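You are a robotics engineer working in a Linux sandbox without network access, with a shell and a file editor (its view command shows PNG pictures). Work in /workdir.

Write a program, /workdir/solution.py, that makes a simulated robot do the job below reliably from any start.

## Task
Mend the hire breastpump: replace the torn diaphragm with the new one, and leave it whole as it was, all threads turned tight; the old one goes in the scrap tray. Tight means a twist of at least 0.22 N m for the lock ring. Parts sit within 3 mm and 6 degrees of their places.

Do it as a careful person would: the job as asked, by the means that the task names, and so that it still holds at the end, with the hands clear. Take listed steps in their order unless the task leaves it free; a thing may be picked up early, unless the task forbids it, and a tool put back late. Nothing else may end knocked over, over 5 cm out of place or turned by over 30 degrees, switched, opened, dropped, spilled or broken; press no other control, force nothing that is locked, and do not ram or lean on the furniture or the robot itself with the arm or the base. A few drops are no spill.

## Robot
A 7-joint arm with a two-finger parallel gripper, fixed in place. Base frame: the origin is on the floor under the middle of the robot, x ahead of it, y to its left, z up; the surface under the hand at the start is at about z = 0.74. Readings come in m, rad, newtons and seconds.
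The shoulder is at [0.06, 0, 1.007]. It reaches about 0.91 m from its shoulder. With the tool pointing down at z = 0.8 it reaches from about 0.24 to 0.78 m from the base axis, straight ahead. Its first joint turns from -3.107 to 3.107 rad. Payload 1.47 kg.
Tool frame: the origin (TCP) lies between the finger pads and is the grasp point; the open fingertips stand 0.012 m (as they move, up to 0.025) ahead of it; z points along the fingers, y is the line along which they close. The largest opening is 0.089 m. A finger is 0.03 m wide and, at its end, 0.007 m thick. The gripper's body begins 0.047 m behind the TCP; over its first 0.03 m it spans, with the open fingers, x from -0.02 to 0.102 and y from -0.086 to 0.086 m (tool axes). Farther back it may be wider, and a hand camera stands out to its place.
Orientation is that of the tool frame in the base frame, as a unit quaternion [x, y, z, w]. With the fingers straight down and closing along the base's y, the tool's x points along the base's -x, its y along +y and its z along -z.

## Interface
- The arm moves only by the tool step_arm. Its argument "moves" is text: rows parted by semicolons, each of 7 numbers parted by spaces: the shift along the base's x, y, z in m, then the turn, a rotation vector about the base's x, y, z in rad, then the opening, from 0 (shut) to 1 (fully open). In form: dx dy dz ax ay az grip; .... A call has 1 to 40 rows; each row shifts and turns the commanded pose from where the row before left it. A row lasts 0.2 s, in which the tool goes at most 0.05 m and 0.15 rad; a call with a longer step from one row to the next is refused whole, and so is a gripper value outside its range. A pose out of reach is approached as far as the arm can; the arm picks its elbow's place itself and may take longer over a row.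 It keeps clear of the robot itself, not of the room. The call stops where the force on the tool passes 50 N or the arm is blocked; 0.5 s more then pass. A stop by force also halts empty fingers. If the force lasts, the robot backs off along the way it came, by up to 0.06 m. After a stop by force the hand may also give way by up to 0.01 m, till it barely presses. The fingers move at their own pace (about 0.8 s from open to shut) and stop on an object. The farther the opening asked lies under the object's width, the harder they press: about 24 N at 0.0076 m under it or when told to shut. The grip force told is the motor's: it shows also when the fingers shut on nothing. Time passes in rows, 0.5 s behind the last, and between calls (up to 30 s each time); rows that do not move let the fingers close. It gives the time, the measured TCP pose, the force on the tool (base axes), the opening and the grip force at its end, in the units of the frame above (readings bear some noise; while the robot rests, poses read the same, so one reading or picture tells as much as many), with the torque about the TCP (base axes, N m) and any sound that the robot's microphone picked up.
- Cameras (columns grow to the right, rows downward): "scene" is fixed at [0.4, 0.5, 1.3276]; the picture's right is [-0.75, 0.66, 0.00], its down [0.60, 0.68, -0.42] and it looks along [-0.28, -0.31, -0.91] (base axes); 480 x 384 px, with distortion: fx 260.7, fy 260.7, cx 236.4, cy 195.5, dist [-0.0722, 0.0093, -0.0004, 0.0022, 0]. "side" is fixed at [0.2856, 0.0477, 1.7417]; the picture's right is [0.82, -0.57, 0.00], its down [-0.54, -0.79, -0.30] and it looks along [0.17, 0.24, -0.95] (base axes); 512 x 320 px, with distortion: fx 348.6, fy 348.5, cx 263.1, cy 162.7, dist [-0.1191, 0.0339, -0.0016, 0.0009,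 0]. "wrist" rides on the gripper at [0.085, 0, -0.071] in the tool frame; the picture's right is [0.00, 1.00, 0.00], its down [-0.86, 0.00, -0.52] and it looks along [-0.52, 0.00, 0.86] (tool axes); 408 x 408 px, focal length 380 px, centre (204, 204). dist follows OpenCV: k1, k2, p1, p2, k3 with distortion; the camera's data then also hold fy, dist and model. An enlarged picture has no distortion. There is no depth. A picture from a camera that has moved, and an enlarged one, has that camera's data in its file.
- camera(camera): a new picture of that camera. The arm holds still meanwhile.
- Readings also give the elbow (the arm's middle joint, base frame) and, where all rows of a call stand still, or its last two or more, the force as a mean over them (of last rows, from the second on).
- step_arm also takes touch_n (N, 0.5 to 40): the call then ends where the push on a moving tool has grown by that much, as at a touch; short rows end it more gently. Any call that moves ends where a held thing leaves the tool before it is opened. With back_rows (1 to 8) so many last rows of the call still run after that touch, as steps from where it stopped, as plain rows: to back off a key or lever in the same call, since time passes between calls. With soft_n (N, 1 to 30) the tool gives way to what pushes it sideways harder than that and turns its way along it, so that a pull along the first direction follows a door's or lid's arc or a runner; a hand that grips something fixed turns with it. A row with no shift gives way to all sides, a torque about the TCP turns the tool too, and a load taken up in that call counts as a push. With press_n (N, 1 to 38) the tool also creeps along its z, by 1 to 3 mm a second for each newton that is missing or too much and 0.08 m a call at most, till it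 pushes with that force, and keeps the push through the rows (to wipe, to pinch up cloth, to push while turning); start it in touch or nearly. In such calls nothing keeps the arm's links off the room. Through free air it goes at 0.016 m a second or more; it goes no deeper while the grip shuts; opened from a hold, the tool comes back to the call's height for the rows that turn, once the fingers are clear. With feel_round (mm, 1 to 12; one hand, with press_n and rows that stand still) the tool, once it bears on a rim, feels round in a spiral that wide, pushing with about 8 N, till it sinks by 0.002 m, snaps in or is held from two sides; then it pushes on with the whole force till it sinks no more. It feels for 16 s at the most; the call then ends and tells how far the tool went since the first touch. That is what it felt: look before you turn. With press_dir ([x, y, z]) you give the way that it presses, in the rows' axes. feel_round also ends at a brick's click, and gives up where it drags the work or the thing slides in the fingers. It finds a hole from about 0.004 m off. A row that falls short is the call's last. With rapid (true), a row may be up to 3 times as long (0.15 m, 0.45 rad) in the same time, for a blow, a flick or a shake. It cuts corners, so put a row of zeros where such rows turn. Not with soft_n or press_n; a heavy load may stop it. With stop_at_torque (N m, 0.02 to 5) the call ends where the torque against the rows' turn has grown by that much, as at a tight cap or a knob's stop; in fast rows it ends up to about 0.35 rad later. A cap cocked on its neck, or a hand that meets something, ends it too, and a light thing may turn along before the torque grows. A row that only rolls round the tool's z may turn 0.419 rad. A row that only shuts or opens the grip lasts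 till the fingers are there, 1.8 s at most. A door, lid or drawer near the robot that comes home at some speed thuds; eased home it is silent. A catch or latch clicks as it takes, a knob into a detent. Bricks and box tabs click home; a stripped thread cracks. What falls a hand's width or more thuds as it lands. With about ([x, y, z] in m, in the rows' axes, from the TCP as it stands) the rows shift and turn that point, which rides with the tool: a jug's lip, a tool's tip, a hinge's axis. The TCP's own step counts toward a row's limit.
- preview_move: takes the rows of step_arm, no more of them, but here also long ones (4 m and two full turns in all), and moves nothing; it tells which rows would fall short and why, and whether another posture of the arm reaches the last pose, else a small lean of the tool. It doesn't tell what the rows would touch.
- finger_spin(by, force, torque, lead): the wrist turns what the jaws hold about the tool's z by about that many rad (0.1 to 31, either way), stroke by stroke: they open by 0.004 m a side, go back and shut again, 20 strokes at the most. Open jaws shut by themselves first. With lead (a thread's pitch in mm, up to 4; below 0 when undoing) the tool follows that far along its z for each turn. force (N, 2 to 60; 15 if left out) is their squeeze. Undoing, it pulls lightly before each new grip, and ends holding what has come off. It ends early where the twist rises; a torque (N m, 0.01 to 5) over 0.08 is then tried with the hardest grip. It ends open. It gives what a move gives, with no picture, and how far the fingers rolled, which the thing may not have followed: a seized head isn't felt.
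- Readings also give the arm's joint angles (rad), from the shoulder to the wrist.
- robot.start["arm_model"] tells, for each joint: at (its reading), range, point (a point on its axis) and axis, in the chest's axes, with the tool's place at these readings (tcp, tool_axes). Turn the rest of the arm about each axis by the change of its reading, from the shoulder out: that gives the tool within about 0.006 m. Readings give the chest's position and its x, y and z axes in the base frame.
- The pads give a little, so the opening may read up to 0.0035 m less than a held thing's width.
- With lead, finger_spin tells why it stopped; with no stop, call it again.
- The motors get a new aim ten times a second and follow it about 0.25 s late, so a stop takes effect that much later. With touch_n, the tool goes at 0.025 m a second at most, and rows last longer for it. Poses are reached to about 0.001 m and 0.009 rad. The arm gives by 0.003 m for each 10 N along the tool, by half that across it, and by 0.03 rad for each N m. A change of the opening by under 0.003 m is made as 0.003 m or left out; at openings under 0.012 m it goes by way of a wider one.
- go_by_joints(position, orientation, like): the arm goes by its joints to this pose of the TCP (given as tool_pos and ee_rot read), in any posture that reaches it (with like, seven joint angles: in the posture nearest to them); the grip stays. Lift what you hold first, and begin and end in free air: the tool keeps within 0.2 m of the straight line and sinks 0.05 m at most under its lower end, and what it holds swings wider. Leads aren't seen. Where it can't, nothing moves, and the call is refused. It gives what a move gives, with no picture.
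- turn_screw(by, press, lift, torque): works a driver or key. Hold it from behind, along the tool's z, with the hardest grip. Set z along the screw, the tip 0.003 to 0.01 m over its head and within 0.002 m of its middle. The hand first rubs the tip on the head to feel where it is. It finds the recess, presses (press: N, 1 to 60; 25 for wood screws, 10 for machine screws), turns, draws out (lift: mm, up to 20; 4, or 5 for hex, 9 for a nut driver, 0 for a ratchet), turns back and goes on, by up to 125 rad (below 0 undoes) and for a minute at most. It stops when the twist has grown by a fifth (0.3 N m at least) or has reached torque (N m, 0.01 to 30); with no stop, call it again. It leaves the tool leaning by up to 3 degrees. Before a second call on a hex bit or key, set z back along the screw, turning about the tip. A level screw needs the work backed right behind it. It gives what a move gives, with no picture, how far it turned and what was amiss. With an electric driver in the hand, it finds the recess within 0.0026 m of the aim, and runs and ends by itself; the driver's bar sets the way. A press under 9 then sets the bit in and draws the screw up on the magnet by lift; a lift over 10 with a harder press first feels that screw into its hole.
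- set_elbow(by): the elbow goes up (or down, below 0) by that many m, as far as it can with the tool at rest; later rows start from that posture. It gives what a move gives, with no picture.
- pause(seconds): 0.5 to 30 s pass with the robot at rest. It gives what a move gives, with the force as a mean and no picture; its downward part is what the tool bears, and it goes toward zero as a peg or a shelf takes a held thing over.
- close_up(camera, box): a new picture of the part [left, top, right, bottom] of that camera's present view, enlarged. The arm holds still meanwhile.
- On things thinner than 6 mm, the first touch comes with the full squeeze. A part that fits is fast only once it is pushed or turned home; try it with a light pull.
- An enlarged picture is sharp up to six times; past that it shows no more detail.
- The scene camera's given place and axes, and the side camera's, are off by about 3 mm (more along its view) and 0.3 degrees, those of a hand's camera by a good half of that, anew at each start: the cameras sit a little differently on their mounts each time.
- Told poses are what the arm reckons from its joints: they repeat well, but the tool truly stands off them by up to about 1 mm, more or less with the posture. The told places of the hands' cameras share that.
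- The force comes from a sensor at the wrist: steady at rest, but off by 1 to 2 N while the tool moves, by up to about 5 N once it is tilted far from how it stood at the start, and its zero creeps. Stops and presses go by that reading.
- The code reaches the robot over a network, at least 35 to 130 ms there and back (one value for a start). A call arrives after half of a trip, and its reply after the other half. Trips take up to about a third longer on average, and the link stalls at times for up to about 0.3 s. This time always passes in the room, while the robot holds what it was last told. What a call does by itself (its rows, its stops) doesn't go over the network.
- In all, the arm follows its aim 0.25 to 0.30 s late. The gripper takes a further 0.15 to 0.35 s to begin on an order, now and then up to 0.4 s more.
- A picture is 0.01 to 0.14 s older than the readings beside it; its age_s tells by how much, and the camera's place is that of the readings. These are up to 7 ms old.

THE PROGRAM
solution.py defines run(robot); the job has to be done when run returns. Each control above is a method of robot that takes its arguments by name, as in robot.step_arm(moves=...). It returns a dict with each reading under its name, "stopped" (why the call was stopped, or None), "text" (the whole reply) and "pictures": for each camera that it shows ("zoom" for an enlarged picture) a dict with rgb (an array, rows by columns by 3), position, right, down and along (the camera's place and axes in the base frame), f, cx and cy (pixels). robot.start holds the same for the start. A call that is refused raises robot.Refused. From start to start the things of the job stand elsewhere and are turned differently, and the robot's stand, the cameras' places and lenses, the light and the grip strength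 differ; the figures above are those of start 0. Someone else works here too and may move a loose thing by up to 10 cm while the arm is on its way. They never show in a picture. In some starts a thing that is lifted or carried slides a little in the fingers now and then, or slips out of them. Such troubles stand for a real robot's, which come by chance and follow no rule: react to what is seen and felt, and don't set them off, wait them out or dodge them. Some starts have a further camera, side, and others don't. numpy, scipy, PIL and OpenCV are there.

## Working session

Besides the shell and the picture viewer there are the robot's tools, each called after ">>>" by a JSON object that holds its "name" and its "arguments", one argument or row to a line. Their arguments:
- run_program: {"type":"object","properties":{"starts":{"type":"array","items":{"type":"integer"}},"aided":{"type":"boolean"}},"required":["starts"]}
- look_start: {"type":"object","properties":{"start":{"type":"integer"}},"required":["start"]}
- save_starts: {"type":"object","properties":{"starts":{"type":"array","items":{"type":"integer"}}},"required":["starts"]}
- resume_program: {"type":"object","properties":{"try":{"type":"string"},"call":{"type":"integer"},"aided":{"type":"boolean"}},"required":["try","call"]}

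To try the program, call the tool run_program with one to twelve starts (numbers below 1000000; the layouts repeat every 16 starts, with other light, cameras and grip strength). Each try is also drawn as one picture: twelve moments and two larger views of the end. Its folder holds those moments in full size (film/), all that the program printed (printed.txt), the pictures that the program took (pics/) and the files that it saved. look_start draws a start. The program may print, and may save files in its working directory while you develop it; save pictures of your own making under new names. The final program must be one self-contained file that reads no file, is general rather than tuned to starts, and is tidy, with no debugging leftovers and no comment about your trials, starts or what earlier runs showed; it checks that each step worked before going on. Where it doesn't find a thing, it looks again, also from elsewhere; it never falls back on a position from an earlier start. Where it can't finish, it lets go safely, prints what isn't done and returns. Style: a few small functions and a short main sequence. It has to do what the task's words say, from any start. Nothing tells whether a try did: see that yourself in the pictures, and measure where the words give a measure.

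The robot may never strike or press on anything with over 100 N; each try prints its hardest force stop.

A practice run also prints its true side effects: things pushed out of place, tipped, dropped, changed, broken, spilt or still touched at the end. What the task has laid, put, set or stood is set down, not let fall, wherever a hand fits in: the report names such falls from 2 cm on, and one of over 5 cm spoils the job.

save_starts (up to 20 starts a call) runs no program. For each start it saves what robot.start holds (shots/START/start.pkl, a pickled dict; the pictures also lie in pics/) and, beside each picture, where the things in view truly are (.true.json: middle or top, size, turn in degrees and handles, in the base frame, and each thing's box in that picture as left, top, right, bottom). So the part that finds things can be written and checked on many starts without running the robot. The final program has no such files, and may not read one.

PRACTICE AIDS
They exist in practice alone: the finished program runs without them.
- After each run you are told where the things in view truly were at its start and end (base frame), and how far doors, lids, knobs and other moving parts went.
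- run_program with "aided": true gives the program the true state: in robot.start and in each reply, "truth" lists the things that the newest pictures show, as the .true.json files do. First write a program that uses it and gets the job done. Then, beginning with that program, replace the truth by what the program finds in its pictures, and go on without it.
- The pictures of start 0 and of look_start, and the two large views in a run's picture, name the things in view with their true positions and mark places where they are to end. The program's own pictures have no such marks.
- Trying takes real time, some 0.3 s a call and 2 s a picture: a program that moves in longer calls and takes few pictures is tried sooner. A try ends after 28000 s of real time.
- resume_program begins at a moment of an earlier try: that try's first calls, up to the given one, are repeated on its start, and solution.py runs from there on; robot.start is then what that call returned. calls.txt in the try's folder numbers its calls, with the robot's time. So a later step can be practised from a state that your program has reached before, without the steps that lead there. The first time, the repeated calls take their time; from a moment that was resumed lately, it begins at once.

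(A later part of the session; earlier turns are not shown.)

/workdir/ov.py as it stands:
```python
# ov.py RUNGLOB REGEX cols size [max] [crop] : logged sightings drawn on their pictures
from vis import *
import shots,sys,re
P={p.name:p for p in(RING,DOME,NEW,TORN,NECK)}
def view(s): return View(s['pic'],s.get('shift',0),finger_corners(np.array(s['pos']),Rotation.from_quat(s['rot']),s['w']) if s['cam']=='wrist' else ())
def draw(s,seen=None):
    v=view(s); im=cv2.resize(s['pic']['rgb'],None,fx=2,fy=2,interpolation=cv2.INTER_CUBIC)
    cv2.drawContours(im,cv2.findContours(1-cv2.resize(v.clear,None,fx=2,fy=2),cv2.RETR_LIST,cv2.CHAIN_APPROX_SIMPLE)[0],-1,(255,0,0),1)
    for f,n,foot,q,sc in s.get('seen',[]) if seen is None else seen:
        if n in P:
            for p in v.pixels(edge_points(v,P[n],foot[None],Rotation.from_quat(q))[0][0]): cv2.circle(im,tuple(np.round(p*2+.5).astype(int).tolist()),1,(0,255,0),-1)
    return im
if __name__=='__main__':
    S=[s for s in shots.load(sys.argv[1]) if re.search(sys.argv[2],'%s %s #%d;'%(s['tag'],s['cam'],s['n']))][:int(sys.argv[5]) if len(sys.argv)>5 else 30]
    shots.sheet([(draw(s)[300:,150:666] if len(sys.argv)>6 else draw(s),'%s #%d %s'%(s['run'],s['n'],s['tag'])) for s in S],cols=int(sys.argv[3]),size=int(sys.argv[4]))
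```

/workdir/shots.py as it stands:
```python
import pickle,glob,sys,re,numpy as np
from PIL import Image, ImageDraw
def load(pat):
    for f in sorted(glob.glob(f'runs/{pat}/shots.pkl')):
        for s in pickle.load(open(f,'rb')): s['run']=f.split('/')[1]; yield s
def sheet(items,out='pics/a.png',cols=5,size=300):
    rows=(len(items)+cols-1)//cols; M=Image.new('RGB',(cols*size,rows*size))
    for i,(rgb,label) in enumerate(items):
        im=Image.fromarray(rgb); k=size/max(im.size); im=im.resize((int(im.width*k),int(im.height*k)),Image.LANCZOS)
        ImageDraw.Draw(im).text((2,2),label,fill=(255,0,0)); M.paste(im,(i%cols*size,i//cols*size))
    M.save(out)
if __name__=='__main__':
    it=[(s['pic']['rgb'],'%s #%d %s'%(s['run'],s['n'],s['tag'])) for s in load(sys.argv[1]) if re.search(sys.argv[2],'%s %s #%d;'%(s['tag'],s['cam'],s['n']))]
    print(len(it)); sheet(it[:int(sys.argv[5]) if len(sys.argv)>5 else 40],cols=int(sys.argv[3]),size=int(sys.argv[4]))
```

>>> {"name": "run_program", "arguments": {
  "starts": [96,97,98,99,100,101,102,103,104,105,106,107],
  "aided": true
}}

```text
start 96: the program ran to its end; ended at 386 s after 185 calls; force stops 0; side effects: none; picture: runs/055_start96/film.png
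truly, at the start (base frame, m): hire breastpump middle [0.267, 0.35, 0.782], turned -74.0 degrees; new diaphragm middle [0.32, 0.581, 0.754], turned -122.0 degrees; pump dome middle [0.279, 0.353, 0.843], turned -74.0 degrees; lock ring middle [0.279, 0.353, 0.824], turned -74.0 degrees; torn diaphragm middle [0.279, 0.353, 0.827], turned -74.0 degrees; scrap top [0.46, 0.206, 0.744], turned 72.0 degrees
truly, at the end (base frame, m): hire breastpump middle [0.267, 0.35, 0.782], turned -74.0 degrees; new diaphragm middle [0.279, 0.353, 0.827], turned -135.0 degrees; pump dome middle [0.279, 0.352, 0.843], turned -73.0 degrees; lock ring middle [0.279, 0.353, 0.824], turned -81.0 degrees; torn diaphragm middle [0.46, 0.206, 0.758], turned -105.0 degrees; scrap top [0.46, 0.206, 0.744], turned 72.0 degrees; scrap tray middle [0.46, 0.206, 0.754], turned 72.0 degrees; leaflet middle [0.635, 0.463, 0.873], turned -25.0 degrees
The pump is mended.

start 97: the program ran to its end; ended at 415 s after 196 calls; force stops 0; side effects: none; picture: runs/055_start97/film.png
truly, at the start (base frame, m): hire breastpump middle [0.337, 0.351, 0.782], turned -80.0 degrees; new diaphragm middle [0.138, 0.738, 0.754], turned -32.0 degrees; pump dome middle [0.348, 0.353, 0.843], turned -80.0 degrees; lock ring middle [0.348, 0.353, 0.824], turned -80.0 degrees; torn diaphragm middle [0.348, 0.353, 0.827], turned -80.0 degrees; scrap top [0.608, 0.24, 0.744], turned -45.0 degrees; scrap tray middle [0.608, 0.24, 0.754], turned -45.0 degrees; leaflet middle [0.639, 0.507, 0.873], turned -44.0 degrees
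truly, at the end (base frame, m): hire breastpump middle [0.337, 0.351, 0.782], turned -80.0 degrees; new diaphragm middle [0.348, 0.352, 0.827], turned -64.0 degrees; pump dome middle [0.348, 0.353, 0.843], turned -80.0 degrees; lock ring middle [0.348, 0.353, 0.824], turned -141.0 degrees; torn diaphragm middle [0.608, 0.24, 0.758], turned -107.0 degrees; scrap top [0.609, 0.241, 0.744], turned -45.0 degrees; leaflet middle [0.639, 0.507, 0.873], turned -44.0 degrees; scrap tray middle [0.609, 0.241, 0.754], turned -45.0 degrees
The pump is mended.

start 98: the program ran to its end; ended at 601 s after 243 calls; force stops 0; side effects: none; picture: runs/055_start98/film.png
truly, at the start (base frame, m): hire breastpump middle [0.438, 0.241, 0.782], turned -17.0 degrees; new diaphragm middle [0.186, 0.479, 0.754], turned -67.0 degrees; pump dome middle [0.442, 0.252, 0.843], turned -17.0 degrees; lock ring middle [0.442, 0.253, 0.824], turned -17.0 degrees; torn diaphragm middle [0.442, 0.252, 0.827], turned -17.0 degrees; scrap top [0.714, 0.205, 0.744], turned -45.0 degrees; scrap tray middle [0.714, 0.205, 0.754], turned -45.0 degrees
truly, at the end (base frame, m): hire breastpump middle [0.438, 0.241, 0.782], turned -17.0 degrees; new diaphragm middle [0.441, 0.253, 0.828], turned -18.0 degrees; pump dome middle [0.436, 0.251, 0.844], turned -63.0 degrees; lock ring middle [0.438, 0.254, 0.842], turned -20.0 degrees; torn diaphragm middle [0.714, 0.203, 0.758], turned -43.0 degrees; scrap top [0.715, 0.205, 0.744], turned -45.0 degrees; scrap tray middle [0.715, 0.205, 0.754], turned -45.0 degrees; leaflet middle [0.677, 0.529, 0.873], turned -47.0 degrees
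Stopped: the fingers get no hold of the lock ring. Not done: screw the lock ring tight

start 99: the program ran to its end; ended at 394 s after 189 calls; force stops 0; side effects: none; picture: runs/055_start99/film.png
truly, at the start (base frame, m): hire breastpump middle [0.345, 0.097, 0.782], turned -80.0 degrees; new diaphragm middle [0.532, 0.05, 0.754], turned -98.0 degrees; pump dome middle [0.357, 0.099, 0.843], turned -80.0 degrees; lock ring middle [0.357, 0.099, 0.824], turned -80.0 degrees; torn diaphragm middle [0.357, 0.099, 0.827], turned -80.0 degrees; scrap top [0.55, -0.31, 0.744], turned -90.0 degrees; leaflet middle [0.687, -0.005, 0.873], turned -89.0 degrees
truly, at the end (base frame, m): hire breastpump middle [0.345, 0.097, 0.782], turned -80.0 degrees; new diaphragm middle [0.356, 0.099, 0.828], turned -18.0 degrees; pump dome middle [0.357, 0.099, 0.843], turned -95.0 degrees; lock ring middle [0.357, 0.099, 0.824], turned 91.0 degrees; torn diaphragm middle [0.549, -0.31, 0.758], turned -136.0 degrees; scrap top [0.55, -0.31, 0.744], turned -90.0 degrees; leaflet middle [0.687, -0.005, 0.873], turned -89.0 degrees
The pump is mended.

start 100: the program ran to its end; ended at 387 s after 181 calls; force stops 0; side effects: none; picture: runs/055_start100/film.png
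truly, at the start (base frame, m): hire breastpump middle [0.451, 0.474, 0.782], turned -43.0 degrees; new diaphragm middle [0.334, 0.605, 0.754], turned 147.0 degrees; pump dome middle [0.459, 0.482, 0.843], turned -43.0 degrees; lock ring middle [0.459, 0.482, 0.824], turned -43.0 degrees; torn diaphragm middle [0.459, 0.482, 0.827], turned -43.0 degrees; scrap top [0.75, 0.311, 0.744], turned -45.0 degrees
truly, at the end (base frame, m): hire breastpump middle [0.451, 0.474, 0.782], turned -43.0 degrees; new diaphragm middle [0.459, 0.483, 0.827], turned 86.0 degrees; pump dome middle [0.46, 0.482, 0.843], turned -45.0 degrees; lock ring middle [0.46, 0.482, 0.824], turned -51.0 degrees; torn diaphragm middle [0.75, 0.312, 0.758], turned -76.0 degrees; scrap top [0.75, 0.311, 0.744], turned -45.0 degrees; leaflet middle [0.755, 0.605, 0.873], turned -33.0 degrees; scrap tray middle [0.75, 0.311, 0.754], turned -45.0 degrees
The pump is mended.

start 101: the program ran to its end; ended at 484 s after 206 calls; force stops 0; side effects: none; picture: runs/055_start101/film.png
truly, at the start (base frame, m): hire breastpump middle [0.505, 0.099, 0.782], turned -134.0 degrees; new diaphragm middle [0.819, 0.355, 0.754], turned 142.0 degrees; pump dome middle [0.514, 0.09, 0.843], turned -134.0 degrees; lock ring middle [0.514, 0.09, 0.824], turned -134.0 degrees; torn diaphragm middle [0.514, 0.09, 0.827], turned -134.0 degrees; scrap top [0.65, -0.26, 0.744], turned -90.0 degrees; scrap tray middle [0.65, -0.26, 0.754], turned -90.0 degrees
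truly, at the end (base frame, m): hire breastpump middle [0.505, 0.099, 0.782], turned -134.0 degrees; new diaphragm middle [0.513, 0.09, 0.827], turned -144.0 degrees; pump dome middle [0.514, 0.091, 0.843], turned 180.0 degrees; lock ring middle [0.514, 0.09, 0.824], turned 86.0 degrees; scrap top [0.65, -0.26, 0.744], turned -90.0 degrees; leaflet middle [0.874, -0.033, 0.873], turned -80.0 degrees
The pump is mended.

start 102: the program ran to its end; ended at 496 s after 217 calls; force stops 0; side effects: none; picture: runs/055_start102/film.png
truly, at the start (base frame, m): hire breastpump middle [0.412, 0.397, 0.782], turned -19.0 degrees; new diaphragm middle [0.287, 0.692, 0.754], turned -91.0 degrees; pump dome middle [0.416, 0.409, 0.843], turned -19.0 degrees; lock ring middle [0.416, 0.409, 0.824], turned -19.0 degrees; torn diaphragm middle [0.416, 0.409, 0.827], turned -19.0 degrees; scrap top [0.679, 0.311, 0.744], turned -45.0 degrees
truly, at the end (base frame, m): hire breastpump middle [0.412, 0.397, 0.782], turned -19.0 degrees; new diaphragm middle [0.416, 0.408, 0.827], turned -112.0 degrees; pump dome middle [0.415, 0.409, 0.843], turned -118.0 degrees; lock ring middle [0.416, 0.409, 0.824], turned -36.0 degrees; torn diaphragm middle [0.678, 0.313, 0.758], turned -48.0 degrees; scrap top [0.679, 0.311, 0.744], turned -45.0 degrees; leaflet middle [0.657, 0.633, 0.873], turned -55.0 degrees; scrap tray middle [0.679, 0.311, 0.754], turned -45.0 degrees
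The pump is mended.

start 103: the program ran to its end; ended at 411 s after 193 calls; force stops 0; side effects: none; picture: runs/055_start103/film.png
truly, at the start (base frame, m): hire breastpump middle [0.44, 0.005, 0.782], turned -33.0 degrees; new diaphragm middle [0.729, 0.263, 0.754], turned -160.0 degrees; pump dome middle [0.446, 0.015, 0.843], turned -33.0 degrees; lock ring middle [0.446, 0.015, 0.824], turned -33.0 degrees; torn diaphragm middle [0.446, 0.015, 0.827], turned -33.0 degrees; scrap top [0.55, -0.36, 0.744], turned -90.0 degrees
truly, at the end (base frame, m): hire breastpump middle [0.44, 0.005, 0.782], turned -33.0 degrees; new diaphragm middle [0.446, 0.015, 0.827], turned 179.0 degrees; pump dome middle [0.446, 0.015, 0.843], turned -33.0 degrees; lock ring middle [0.446, 0.015, 0.824], turned -43.0 degrees; torn diaphragm middle [0.549, -0.359, 0.758], turned -78.0 degrees; scrap top [0.55, -0.36, 0.744], turned -90.0 degrees; leaflet middle [0.769, -0.142, 0.873], turned -102.0 degrees
The pump is mended.

start 104: the program ran to its end; ended at 400 s after 178 calls; force stops 0; side effects: none; picture: runs/055_start104/film.png
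truly, at the start (base frame, m): hire breastpump middle [0.476, 0.207, 0.782], turned -54.0 degrees; new diaphragm middle [0.278, 0.381, 0.754], turned 11.0 degrees; pump dome middle [0.486, 0.214, 0.843], turned -54.0 degrees; lock ring middle [0.486, 0.214, 0.824], turned -54.0 degrees; torn diaphragm middle [0.486, 0.214, 0.827], turned -54.0 degrees; scrap top [0.714, 0.134, 0.744], turned -45.0 degrees
truly, at the end (base frame, m): hire breastpump middle [0.476, 0.208, 0.782], turned -54.0 degrees; new diaphragm middle [0.485, 0.215, 0.827], turned -68.0 degrees; pump dome middle [0.485, 0.215, 0.843], turned -53.0 degrees; lock ring middle [0.485, 0.215, 0.824], turned -62.0 degrees; torn diaphragm middle [0.714, 0.136, 0.758], turned -75.0 degrees; scrap top [0.715, 0.134, 0.744], turned -45.0 degrees; leaflet middle [0.744, 0.394, 0.873], turned -40.0 degrees; scrap tray middle [0.715, 0.134, 0.754], turned -45.0 degrees
The pump is mended.

start 105: the program ran to its end; ended at 399 s after 182 calls; force stops 0; side effects: none; picture: runs/055_start105/film.png
truly, at the start (base frame, m): hire breastpump middle [0.364, 0.21, 0.782], turned -35.0 degrees; new diaphragm middle [0.304, 0.441, 0.754], turned 43.0 degrees; pump dome middle [0.371, 0.22, 0.843], turned -35.0 degrees; lock ring middle [0.371, 0.22, 0.824], turned -35.0 degrees; torn diaphragm middle [0.371, 0.22, 0.827], turned -35.0 degrees; scrap top [0.679, 0.17, 0.744], turned -45.0 degrees
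truly, at the end (base frame, m): hire breastpump middle [0.363, 0.21, 0.782], turned -35.0 degrees; new diaphragm middle [0.37, 0.22, 0.827], turned -6.0 degrees; pump dome middle [0.371, 0.219, 0.843], turned -44.0 degrees; lock ring middle [0.37, 0.22, 0.824], turned -54.0 degrees; torn diaphragm middle [0.679, 0.171, 0.758], turned -61.0 degrees; scrap top [0.679, 0.17, 0.744], turned -45.0 degrees; leaflet middle [0.588, 0.514, 0.873], turned -60.0 degrees; scrap tray middle [0.679, 0.17, 0.754], turned -45.0 degrees
The pump is mended.

start 106: the program ran to its end; ended at 392 s after 179 calls; force stops 0; side effects: none; picture: runs/055_start106/film.png
truly, at the start (base frame, m): hire breastpump middle [0.478, 0.221, 0.782], turned -21.0 degrees; new diaphragm middle [0.343, 0.395, 0.754], turned -33.0 degrees; pump dome middle [0.482, 0.233, 0.843], turned -21.0 degrees; lock ring middle [0.482, 0.233, 0.824], turned -21.0 degrees; torn diaphragm middle [0.482, 0.233, 0.827], turned -21.0 degrees; scrap top [0.75, 0.17, 0.744], turned -45.0 degrees; leaflet middle [0.603, 0.535, 0.873], turned -42.0 degrees
truly, at the end (base frame, m): hire breastpump middle [0.478, 0.221, 0.782], turned -21.0 degrees; new diaphragm middle [0.482, 0.233, 0.827], turned -35.0 degrees; pump dome middle [0.482, 0.233, 0.843], turned -22.0 degrees; lock ring middle [0.482, 0.233, 0.824], turned -27.0 degrees; torn diaphragm middle [0.749, 0.169, 0.758], turned -43.0 degrees; scrap top [0.75, 0.17, 0.744], turned -45.0 degrees; leaflet middle [0.603, 0.535, 0.873], turned -42.0 degrees; scrap tray middle [0.75, 0.17, 0.754], turned -45.0 degrees
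The pump is mended.

start 107: the program ran to its end; ended at 394 s after 191 calls; force stops 0; side effects: none; picture: runs/055_start107/film.png
truly, at the start (base frame, m): hire breastpump middle [0.438, 0.317, 0.782], turned 10.0 degrees; new diaphragm middle [0.381, 0.577, 0.754], turned -101.0 degrees; pump dome middle [0.436, 0.328, 0.843], turned 10.0 degrees; lock ring middle [0.436, 0.328, 0.824], turned 10.0 degrees; torn diaphragm middle [0.436, 0.328, 0.827], turned 10.0 degrees; scrap top [0.714, 0.205, 0.744], turned -45.0 degrees
truly, at the end (base frame, m): hire breastpump middle [0.438, 0.317, 0.782], turned 10.0 degrees; new diaphragm middle [0.436, 0.328, 0.827], turned -122.0 degrees; pump dome middle [0.436, 0.329, 0.843], turned -9.0 degrees; lock ring middle [0.436, 0.328, 0.824], turned -131.0 degrees; torn diaphragm middle [0.714, 0.205, 0.758], turned -14.0 degrees; scrap top [0.714, 0.205, 0.744], turned -45.0 degrees; leaflet middle [0.676, 0.51, 0.873], turned -44.0 degrees; scrap tray middle [0.714, 0.205, 0.754], turned -45.0 degrees
The pump is mended.
```

```bash
cd /workdir; ./sm '055*'; cat lg; grep -n '##' runs/055_start98/log.txt | tr '\n' ' '
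```

```text
055_start100 j3=0.8 ^ ^ ^ Gr t Gd peel . . t Gt t Gn t Gd t Gr notouch Gr
055_start101 j3=2.3 ^ ^ ^ ^ ^ Gr t Gd peel . . t Gt t Gn t Gd ^ t Gr notouch Gr t feel Gr
055_start102 j3=0.8 ^ ^ ^ Gr t Gd peel . STOP#65 feel . STOP#79 feel . . t Gt t Gn t feel t feel Gd t Gr notouch Gr
055_start103 j3=0.8 ^ ^ NONE ^ ^ ^ ^ ^ ^ Gr t Gd peel . . t Gt t Gn t feel Gd t Gr notouch Gr
055_start104 j3=0.6 ^ ^ ^ ^ Gr t Gd peel . . t Gt t Gn t Gd t Gr notouch Gr
055_start105 j3=0.6 ^ ^ ^ Gr t Gd peel . . t Gt t Gn t feel Gd t Gr t feel Gr
055_start106 j3=0.5 ^ ^ ^ Gr t Gd peel . . t Gt t Gn t Gd t Gr notouch Gr
055_start107 j3=1.3 ^ ^ ^ Gr t Gd peel . . t Gt t Gn NONE NONE ^ t Gd t Gr notouch Gr
055_start96 j3=1.1 ^ ^ NONE ^ ^ ^ Gr t Gd peel . . t Gt t Gn t Gd t Gr notouch Gr
055_start97 j3=0.9 ^ ^ ^ ^ Gr t Gd peel . . t Gt t Gn t feel Gd t Gr NONE NONE ^ notouch Gr
055_start98 j3=2.4 ^ ^ NONE ^ ^ ^ ^ ^ ^ ^ Gr t Gd peel . . t Gt t Gn t feel Gd t Gr notouch Gr notouch Gr Gr let_go
055_start99 j3=1.0 ^ ^ ^ Gr t Gd peel . . t Gt t Gn t feel Gd NONE ^ t Gr notouch Gr
#!/bin/bash
# lg RUN FROM_PATTERN NLINES : compact log view
sed -n "/$2/,\$p" runs/$1/log.txt | grep -v "camera{\|close_up" | sed -e 's/step_arm//' -e 's/diaphragm/d/g' -e 's/the force on the tool changed by as much.*/touch/' -e 's/, /,/g' -e 's/\([^0-9]\)0\./\1./g' -e 's/^        /  /' | cut -c1-170 | head -$3
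60:## grasp lock ring 73:## unscrew  76:## set_down lock ring 95:## grasp dome 109:## peel  132:## set_down dome 149:## grasp torn diaphragm 163:## set_down torn diaphragm scrap tray 184:## grasp new diaphragm 199:## set_down new diaphragm neck 221:## grasp dome 234:## set_down dome new diaphragm 250:## grasp lock ring 263:## set_down lock ring dome 282:## grasp lock ring 295:## unscrew  299:## set_down lock ring dome 319:## grasp lock ring 345:## grasp lock ring 386:## let_go  
```

```bash
cd /workdir && ./lg 055_start98 'set_down new' 125
```

```text
## set_down new d neck
127  t252 [.1736,.3848,.908] F[.6,-.3,.2] w.0119/19 j[ .1  1.1 -.7]
  new d [.173,.386,.882] tilt0 yaw-66 rel[ 1.2 -.4 26. ]
128  t255 [.4159,.2357,.9082] F[.0,-.2,.4] w.0119/19 j[-.4  1.  -.1]
  new d [.417,.236,.883] tilt0 yaw-129 rel[ 1.   .3 25.2]
129  t256 [.4157,.236,.9026] F[.2,-.4,.2] w.0119/19 j[-.4  1.  -.1]
  new d [.416,.237,.877] tilt0 yaw-129 rel[ .9 -.6 25.6]
    > spot neck .92 err[ .8 -.6  . ] tilt0
131  t257 [.4424,.2516,.8952] F[.2,-.5,.5] w.0119/19 j[-.4  1.   .1]
  new d [.443,.252,.869] tilt0 yaw-129 rel[ .8 -.  26.2]
132 {'touch_n': 4} t261 [.4419,.2521,.8579] F[.0,-.8,-.1] w.0119/19 j[-.4  1.   .2] STOP:stopped in row 17: touch
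  new d [.443,.253,.832] tilt0 yaw-130 rel[ 1.5 -.2 25.9]
133 {'press_n': 8,'press_dir': [0,0,-1],'feel_round': 4} t267 [.4407,.2509,.8532] F[-.6,.4,1.0] w.0119/19 j[-.4  1.   .2] STOP:stopped in row 1: it sank and bears again,o
  new d [.442,.251,.828] tilt0 yaw-129 rel[ .7  .7 25.2]
134  t268 [.4404,.2506,.8548] F[-.3,-.1,-.1] w.0119/20 j[-.4  1.   .2]
135  t269 [.4405,.2506,.8548] F[-.1,-.4,.1] w.0321/0 j[-.4  1.   .2]
  new d [.442,.252,.828] tilt0 yaw-130 rel[ 1.6 -.3 26.8]
136  t271 [.4407,.2506,.8998] F[-.3,-.6,-.1] w.0321/0 j[-.5  1.1  . ]
137  t272 [.4178,.235,.9078] F[-.2,-.5,-.1] w.0321/0 j[-.5  1.  -.1]
    > spot new d .98 err[ .4 -1.7 -.5] tilt0
## grasp dome
139  t273 [.4178,.2352,.9079] F[-.1,-.2,-.1] w.0640/0 j[-.5  1.  -.1]
140  t276 [.5029,.0561,.9075] F[.0,-.4,.1] w.0640/0 j[-.7  .8 -. ]
141  t277 [.5035,.057,.8343] F[.2,-1.3,.0] w.0640/0 j[-.7  .8  .2]
    > spot dome .61 err[ .7 -.6  . ] tilt0
143  t278 [.5325,.0598,.8146] F[-.3,-.4,-.1] w.0640/0 j[-.6  .7  .3]
144 pause{'seconds': .7} t279 [.5326,.0599,.8146] F[-.3,-.4,-.1] w.0640/0 j[-.6  .7  .3]
    > spot dome .75 err[ .7 -.2  . ] tilt0
146  t280 [.5327,.0619,.7953] F[.0,-.4,.0] w.0640/0 j[-.6  .7  .3]
147 {'touch_n': 4} t283 [.5327,.0613,.7704] F[-.1,-.5,.2] w.0640/0 j[-.5  .7  .3]
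148  t285 [.5327,.0612,.7704] F[.0,-.5,.0] w.0397/23 j[-.5  .7  .3]
## set_down dome new d
149  t288 [.5324,.0606,.9082] F[-.1,-.6,-.4] w.0397/22 j[-.7  .9  .1]
  pump dome [.532,.061,.895] tilt0 yaw-43 rel[-.3 -.4 13.2]
150  t290 [.4171,.2332,.9073] F[.0,-.4,-.2] w.0397/22 j[-.5  1.1 -.1]
  pump dome [.417,.233,.894] tilt0 yaw-17 rel[-.2  .1 13.3]
    > spot new d .98 err[ .4 -1.5 -.5] tilt0
152  t292 [.4426,.2508,.899] F[-.1,-.3,.0] w.0397/23 j[-.5  1.1  .1]
  pump dome [.442,.251,.886] tilt0 yaw-17 rel[-.4 -.5 13. ]
153 {'touch_n': 4} t296 [.4418,.2509,.8567] F[-.2,-.4,.5] w.0397/23 j[-.4  1.   .2] STOP:stopped in row 19: touch
  pump dome [.442,.251,.843] tilt0 yaw-17 rel[ .2  .  13.7]
154  t297 [.4428,.2511,.8565] F[-.3,-.3,.1] w.0599/0 j[-.4  1.   .2]
155  t299 [.4422,.251,.9012] F[-.1,-.5,-.3] w.0597/0 j[-.5  1.1  .1]
156  t300 [.418,.2334,.9213] F[-.2,-.7,-.1] w.0597/0 j[-.5  1.1 -.1]
    > spot dome .50 err[ .3 -.5 -.5] tilt0
## grasp lock ring
158  t301 [.418,.2337,.9215] F[-.1,-.4,-.3] w.0840/0 j[-.5  1.1 -.1]
159  t304 [.2618,.3116,.9077] F[-.4,-.4,-.2] w.0837/0 j[ .   .9 -1.2]
160  t305 [.2619,.3118,.8352] F[-.7,-.1,.0] w.0840/0 j[-.1  1.1 -1.1]
    > spot lock ring .95 err[ .5 -1.1  .5] tilt0
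162  t306 [.2537,.3414,.8079] F[-.3,-.4,.0] w.0840/0 j[-.2  1.2 -.7]
163 pause{'seconds': .7} t308 [.2537,.3414,.8078] F[-.2,-.4,.2] w.0840/0 j[-.2  1.2 -.7]
    > spot lock ring .96 err[ .1 -1.   .5] tilt0
165  t309 [.253,.3412,.7874] F[-.2,-.4,.1] w.0837/0 j[-.1  1.1 -.5]
166 {'touch_n': 4} t312 [.2531,.3408,.763] F[-.2,-.4,.0] w.0837/0 j[ .   1.  -.4]
167  t314 [.2531,.3407,.7631] F[-.1,-.5,.1] w.0591/23 j[ .   1.  -.4]
## set_down lock ring dome
168  t317 [.2526,.3409,.909] F[-.3,-.4,.0] w.0591/23 j[-.   1.  -1.1]
  lock ring [.252,.342,.894] tilt0 yaw55 rel[ 1.2 -.3 15. ]
169  t320 [.4172,.2345,.922] F[-.2,-.5,-.1] w.0591/22 j[-.6  1.1 -.2]
  lock ring [.418,.235,.907] tilt0 yaw-18 rel[ .9  .  15. ]
    > spot dome .50 err[-.  -.8 -.5] tilt0
    > spot_held lock ring .70 err[ -2.5  -2.9 -12.3] tilt11
172  t321 [.4501,.256,.8989] F[-.3,.0,-.1] w.0591/22 j[-.4  1.1  .3]
  lock ring [.449,.255,.884] tilt11 yaw-19 rel[ 1.3  .2 14.9]
173 {'touch_n': 4} t325 [.4496,.2552,.8618] F[-.4,-.5,-.2] w.0591/23 j[-.4  1.1  .3]
  lock ring [.448,.255,.847] tilt11 yaw-19 rel[ 1.3 -.7 14.8]
174  t326 [.4496,.2551,.8618] F[-.4,-.5,-.2] w.0797/0 j[-.4  1.1  .3]
  lock ring [.446,.254,.841] tilt24 yaw-20 rel[ .4 -1.  21.1]
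175  t328 [.4494,.2555,.9064] F[-.2,-.3,-.1] w.0797/0 j[-.4  1.1  .3]
176  t329 [.417,.2332,.9171] F[-.9,-.5,-.3] w.0797/0 j[-.7  1.3 -.2]
    > spot lock ring .54 err[  1.9  -3.4 -10.5] tilt0
## grasp lock ring
178  t330 [.4169,.2337,.9176] F[-.4,-.4,-.1] w.0837/0 j[-.7  1.3 -.2]
179  t331 [.4228,.2342,.9183] F[-.5,-.5,-.3] w.0837/0 j[-.8  1.3 -.2]
    > spot lock ring .55 err[  1.6  -.8 -10.5] tilt0
181  t332 [.4484,.2527,.8909] F[-.4,-1.3,-.3] w.0837/0 j[-1.3  1.9 -.2]
182 pause{'seconds': .7} t334 [.4476,.2539,.8899] F[-.3,-.5,-.2] w.0837/0 j[-1.3  1.9 -.2]
    > spot lock ring .60 err[  .2  -3.3 -10.5] tilt0
184  t334 [.4462,.2506,.8702] F[-.3,-.4,.1] w.0837/0 j[-1.4  1.9 -.3]
185 {'touch_n': 4} t337 [.4458,.2509,.8444] F[-.1,-.8,-.5] w.0837/0 j[-1.5  2.  -.3]
186  t339 [.4459,.2511,.8446] F[-.3,-.5,-.2] w.0591/23 j[-1.5  2.  -.3]
  lock ring [.447,.252,.842] tilt23 yaw-21 rel[ 1.4 -.2  2.6]
## unscrew 
187 finger_spin{'by': -22,'force': 30,'torque': 1.0,'lead': -3} t348 [.4394,.2533,.8513] F[-.3,-.5,-.3] w.0591/22 j[-1.7  2.3 -2.8] STOP:it has come off its thread and is
  pump dome [.445,.251,.844] tilt0 yaw31 rel[-5.5 -2.6  7.3]
  lock ring [.438,.253,.849] tilt20 yaw129 rel[ 1.4 -.2  2.3]
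## set_down lock ring dome
188  t349 [.4396,.2529,.9074] F[-.5,-.3,-.3] w.0591/22 j[-1.7  2.2 -2.6]
  lock ring [.438,.253,.905] tilt20 yaw129 rel[1.6 .2 2.4]
189  t354 [.4178,.2331,.9208] F[-.6,-.7,-.1] w.0591/23 j[-1.7  2.3  .1]
  lock ring [.419,.234,.919] tilt21 yaw-21 rel[ 1.5 -.1  1.8]
    > spot dome .51 err[-.1 -.4 -.5] tilt0
    > spot_held lock ring .48 err[-6.3 -4.9 -8.5] tilt17
192  t356 [.4459,.2506,.8861] F[-.4,-.5,.0] w.0591/22 j[-1.7  2.3 -.1]
  lock ring [.447,.252,.884] tilt20 yaw-21 rel[ 1.7 -.6  2.1]
193 {'touch_n': 4} t360 [.446,.2507,.8491] F[-.3,-.7,.9] w.0591/23 j[-1.8  2.4 -.1]
  lock ring [.447,.252,.847] tilt20 yaw-21 rel[ 1.5 -.5  2.1]
194  t361 [.446,.2507,.8491] F[-.4,-.4,-.1] w.0799/0 j[-1.8  2.4 -.1]
  pump dome [.445,.252,.844] tilt0 yaw31 rel[-.2 -1.6  5.1]
  lock ring [.446,.252,.841] tilt16 yaw-21 rel[ .7 -1.1  8.1]
195  t362 [.4457,.2504,.8935] F[-.4,-.6,-.3] w.0799/0 j[-1.7  2.3 -.1]
196  t363 [.4199,.2346,.9162] F[-.8,-.8,.1] w.0799/0 j[-1.7  2.3  .1]
    > spot lock ring .62 err[  .4  -3.  -10.5] tilt0
## grasp lock ring
198  t365 [.4203,.2345,.9163] F[-.6,-.4,.1] w.0840/0 j[-1.7  2.3  .1]
199  t366 [.4213,.2323,.9176] F[-.5,-.4,-.3] w.0840/0 j[-1.7  2.3  .1]
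    > spot lock ring .61 err[ -.1  -3.  -10.5] tilt0
201  t367 [.4464,.2494,.8893] F[-.2,-.6,.2] w.0840/0 j[-1.7  2.2 -.1]
202 pause{'seconds': .7} t368 [.4464,.2493,.8893] F[-.5,-.7,-.2] w.0840/0 j[-1.7  2.2 -.1]
    > spot lock ring .63 err[  .4  -1.7 -10.5] tilt0
204  t369 [.4467,.2501,.8692] F[-.5,-.3,.2] w.0840/0 j[-1.8  2.3 -.1]
205 {'touch_n': 4} t372 [.4466,.25,.8441] F[-.4,-.5,-.1] w.0840/0 j[-1.8  2.3 -.2]
206  t374 [.4467,.2499,.8455] F[-1.4,-1.1,2.5]T[.1,-.05,.0] w.0597/22 j[-1.8  2.3 -.2]
  pump dome [.446,.25,.844] tilt0 yaw30 rel[-.5 -.5  1.5]
  lock ring [.448,.251,.841] tilt17 yaw-22 rel[ 1.7 -.2  4.5]
207 finger_spin{'by': 25,'force': 30,'torque': .35,'lead': 3} t440 [.4441,.2514,.8463] F[-.7,-.5,.0] w.0737/0 j[-1.2  1.6  2.6] ['fingers rolled: 19.024','strokes: 7']
  pump dome [.44,.246,.844] tilt0 yaw153 rel[ 5.9 -3.4  2.3]
  lock ring [.444,.251,.843] tilt16 yaw-24 rel[ .3 -.3  3.3]
208 finger_spin{'by': 25,'force': 30,'torque': .35,'lead': 3} t504 [.4417,.2534,.8504] F[-.6,-.4,.3] w.0756/0 j[-1.2  1.6  2.8] ['fingers rolled: 15.882','strokes: 6']
  pump dome [.449,.261,.844] tilt0 yaw172 rel[-8.7  5.9  6.4]
  lock ring [.448,.256,.842] tilt15 yaw160 rel[-6.7  1.2  8.4]
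209 finger_spin{'by': 25,'force': 30,'torque': .35,'lead': 3} t567 [.443,.2543,.8497] F[-.2,-.5,.0] w.0748/0 j[-1.2  1.6  2.8] ['fingers rolled: 15.708','strokes: 6']
  new d [.441,.253,.828] tilt0 yaw-18 rel[ 2.3 -1.  21.7]
  pump dome [.436,.251,.844] tilt0 yaw-63 rel[ 7.5 -2.   5.7]
```

```bash
cd /workdir && grep -h spot_held runs/0[245]*/log.txt | awk '{print $5,$6,$7,$8,$9,$10,$11}' | tr -s ' ' | sort | tr '\n' ';' ; python3 ov.py '055_start9[89]' spot_held 3 500 6
```

```text
0.16 err[-0.6 1.7 1.4] tilt3 ;0.25 err[0.4 1.2 0.2] tilt2 ;0.29 err[-1.6 -0.9 -2.9] tilt1 ;0.30 err[-2.1 -0.6 2.1] tilt4 ;0.32 err[-0.6 -0.6 0.4] tilt3 ;0.33 err[-1.2 0.6 0.8] tilt4 ;0.48 err[-6.3 -4.9 -8.5] tilt17 ;0.64 err[ -1.1 4.5 -12.3] tilt10 ;0.70 err[ -2.5 -2.9 -12.3] tilt11 ;0.71 err[ 0.4 -0.3 -0.1] tilt0 ;0.71 err[ 0.4 -1. 0.3] tilt0 ;0.71 err[ 0.9 -0.5 -0.2] tilt0 ;0.71 err[-1.3 -0.8 -0.1] tilt0 ;0.72 err[ 0.1 -0.8 0.2] tilt0 ;0.72 err[0.7 0.2 0.8] tilt2 ;0.73 err[ 0.6 -0.7 0.2] tilt1 ;0.73 err[-1.6 -0.1 -0.7] tilt1 ;0.74 err[-0.4 0.3 -0.1] tilt1 ;0.75 err[ 0.2 -0.6 1.1] tilt1 ;0.75 err[-0.4 -0.1 -0.7] tilt1 ;0.75 err[-1.1 -1.5 -0.1] tilt1 ;0.75 err[-1.2 0.3 0.5] tilt1 ;0.76 err[ 0.6 0.4 -1. ] tilt1;0.76 err[-0.2 -0.3 0.4] tilt2 ;0.76 err[-0.2 0.5 0.2] tilt2 ;0.76 err[-1.9 -0.2 0.6] tilt2 ;0.76 err[-2.1 -1.2 0.6] tilt11 ;0.76 err[1. 0.4 0.9] tilt1 ;0.77 err[ 0.3 -0.2 -1. ] tilt1;0.77 err[ 0.8 -0. -0.5] tilt1 ;0.77 err[-0.1 -0.2 0.6] tilt1 ;0.77 err[-1.7 -0.3 0.9] tilt2 ;0.78 err[ 0.9 1.8 -0.6] tilt1 ;0.78 err[-0. -0.5 -0.1] tilt1 ;0.78 err[-0.2 -0.1 -0.7] tilt1 ;0.78 err[-0.7 -1.1 -0.2] tilt1 ;0.78 err[1.7 0.5 1.1] tilt2 ;0.79 err[-0.9 0. -0.6] tilt2 ;0.80 err[ 0.5 0.2 -0.1] tilt1 ;0.80 err[ 0.7 -0.8 0.7] tilt2 ;0.80 err[-0. -0.1 1. ] tilt1 ;0.80 err[-0.1 -1.4 0.3] tilt2 ;0.80 err[-0.3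 -1.4 0.1] tilt1 ;0.80 err[-0.3 0.3 0.4] tilt1 ;0.80 err[-0.5 -0.8 0.5] tilt2 ;0.80 err[-0.6 0.3 -0.5] tilt1 ;0.80 err[-0.9 -0.9 0.1] tilt2 ;0.80 err[-1.4 0.1 1.1] tilt2 ;0.80 err[-1.7 -0.4 -0.4] tilt2 ;0.80 err[-1.8 -0.2 -0.2] tilt0 ;0.80 err[-2. -0.3 -0.3] tilt1 ;0.80 err[-2. -1. 0.3] tilt2 ;0.81 err[ 0.4 -0.3 -0.4] tilt1 ;0.81 err[-0. -0.7 0.1] tilt2 ;0.81 err[-0.1 0.1 0.3] tilt3 ;0.81 err[-0.7 -0.1 -0. ] tilt2 ;0.81 err[-0.8 -1.3 0.6] tilt2 ;0.81 err[-1.1 -0.1 0.5] tilt2 ;0.81 err[-1.3 -0.1 0.6] tilt2 ;0.81 err[-1.3 -1.2 0.5] tilt2 ;0.81 err[-1.6 -1.2 -0. ] tilt1 ;0.81 err[-1.6 -1.6 1.7] tilt2 ;0.81 err[0.8 0. 0.8] tilt2 ;0.82 err[ 0.9 -0.8 0.8] tilt2 ;0.82 err[-0.1 0.2 -0.1] tilt2 ;0.82 err[-0.2 -0.6 0.3] tilt2 ;0.82 err[-0.4 -1.1 -0.1] tilt2 ;0.82 err[-0.5 -1.8 0.1] tilt2 ;0.82 err[-0.6 -0.5 -0.7] tilt2 ;0.82 err[-0.6 -1.1 0.4] tilt3 ;0.82 err[-0.8 -2. -0. ] tilt1 ;0.82 err[-1. -1.2 -0.5] tilt1 ;0.82 err[-1.1 -0.7 0.5] tilt3 ;0.82 err[-1.1 -0.9 0.3] tilt2 ;0.82 err[-1.1 -1.2 0.5] tilt2 ;0.82 err[-1.4 -0.3 1.3] tilt2 ;0.82 err[-1.4 -0.6 0.2] tilt2 ;0.82 err[-1.9 -0.6 0.6] tilt2 ;0.83 err[ 1.1 -0.6 -0. ] tilt1;0.83 err[-0.7 -1.5 0.5] tilt2 ;0.83 err[-1. -1.5 -0. ] tilt1 ;0.83 err[-1. 0.1 0.3] tilt2 ;0.83 err[-1.4 0.7 0.2] tilt1 ;0.83 err[-1.7 -0.1 1.2] tilt2 ;0.84 err[ 0.1 -1.1 0.8] tilt2 ;0.84 err[ 0.9 -0. 0.1] tilt2 ;0.84 err[0.5 0.7 0.6] tilt1 ;0.84 err[0.6 2.2 0. ] tilt1 ;0.85 err[ 0.7 -1.2 0.2] tilt1 ;0.85 err[-0.4 -1.4 -0.2] tilt1 ;0.85 err[1. 0.8 0.4] tilt1 ;err[-0.1 -0.3 0.2] tilt3 ;err[-0.4 -1.3 -5.2] tilt7 ;err[-0.5 -0.6 -1. ] tilt7 ;err[-0.5 -1.1 -0.8] tilt3 ;err[-1. -1.1 -6.2] tilt6 ;err[-1.1 -0.6 -5.6] tilt6 ;err[-1.4 0.5 0.1] tilt0 ;err[-1.6 -1. -6.3] tilt6 ;err[-2.6 -1.2 -0.1] tilt6 ;err[-3.4 -1.4 -0.4] tilt7 ;err[-3.9 -2.3 -1.1] tilt10 ;
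```

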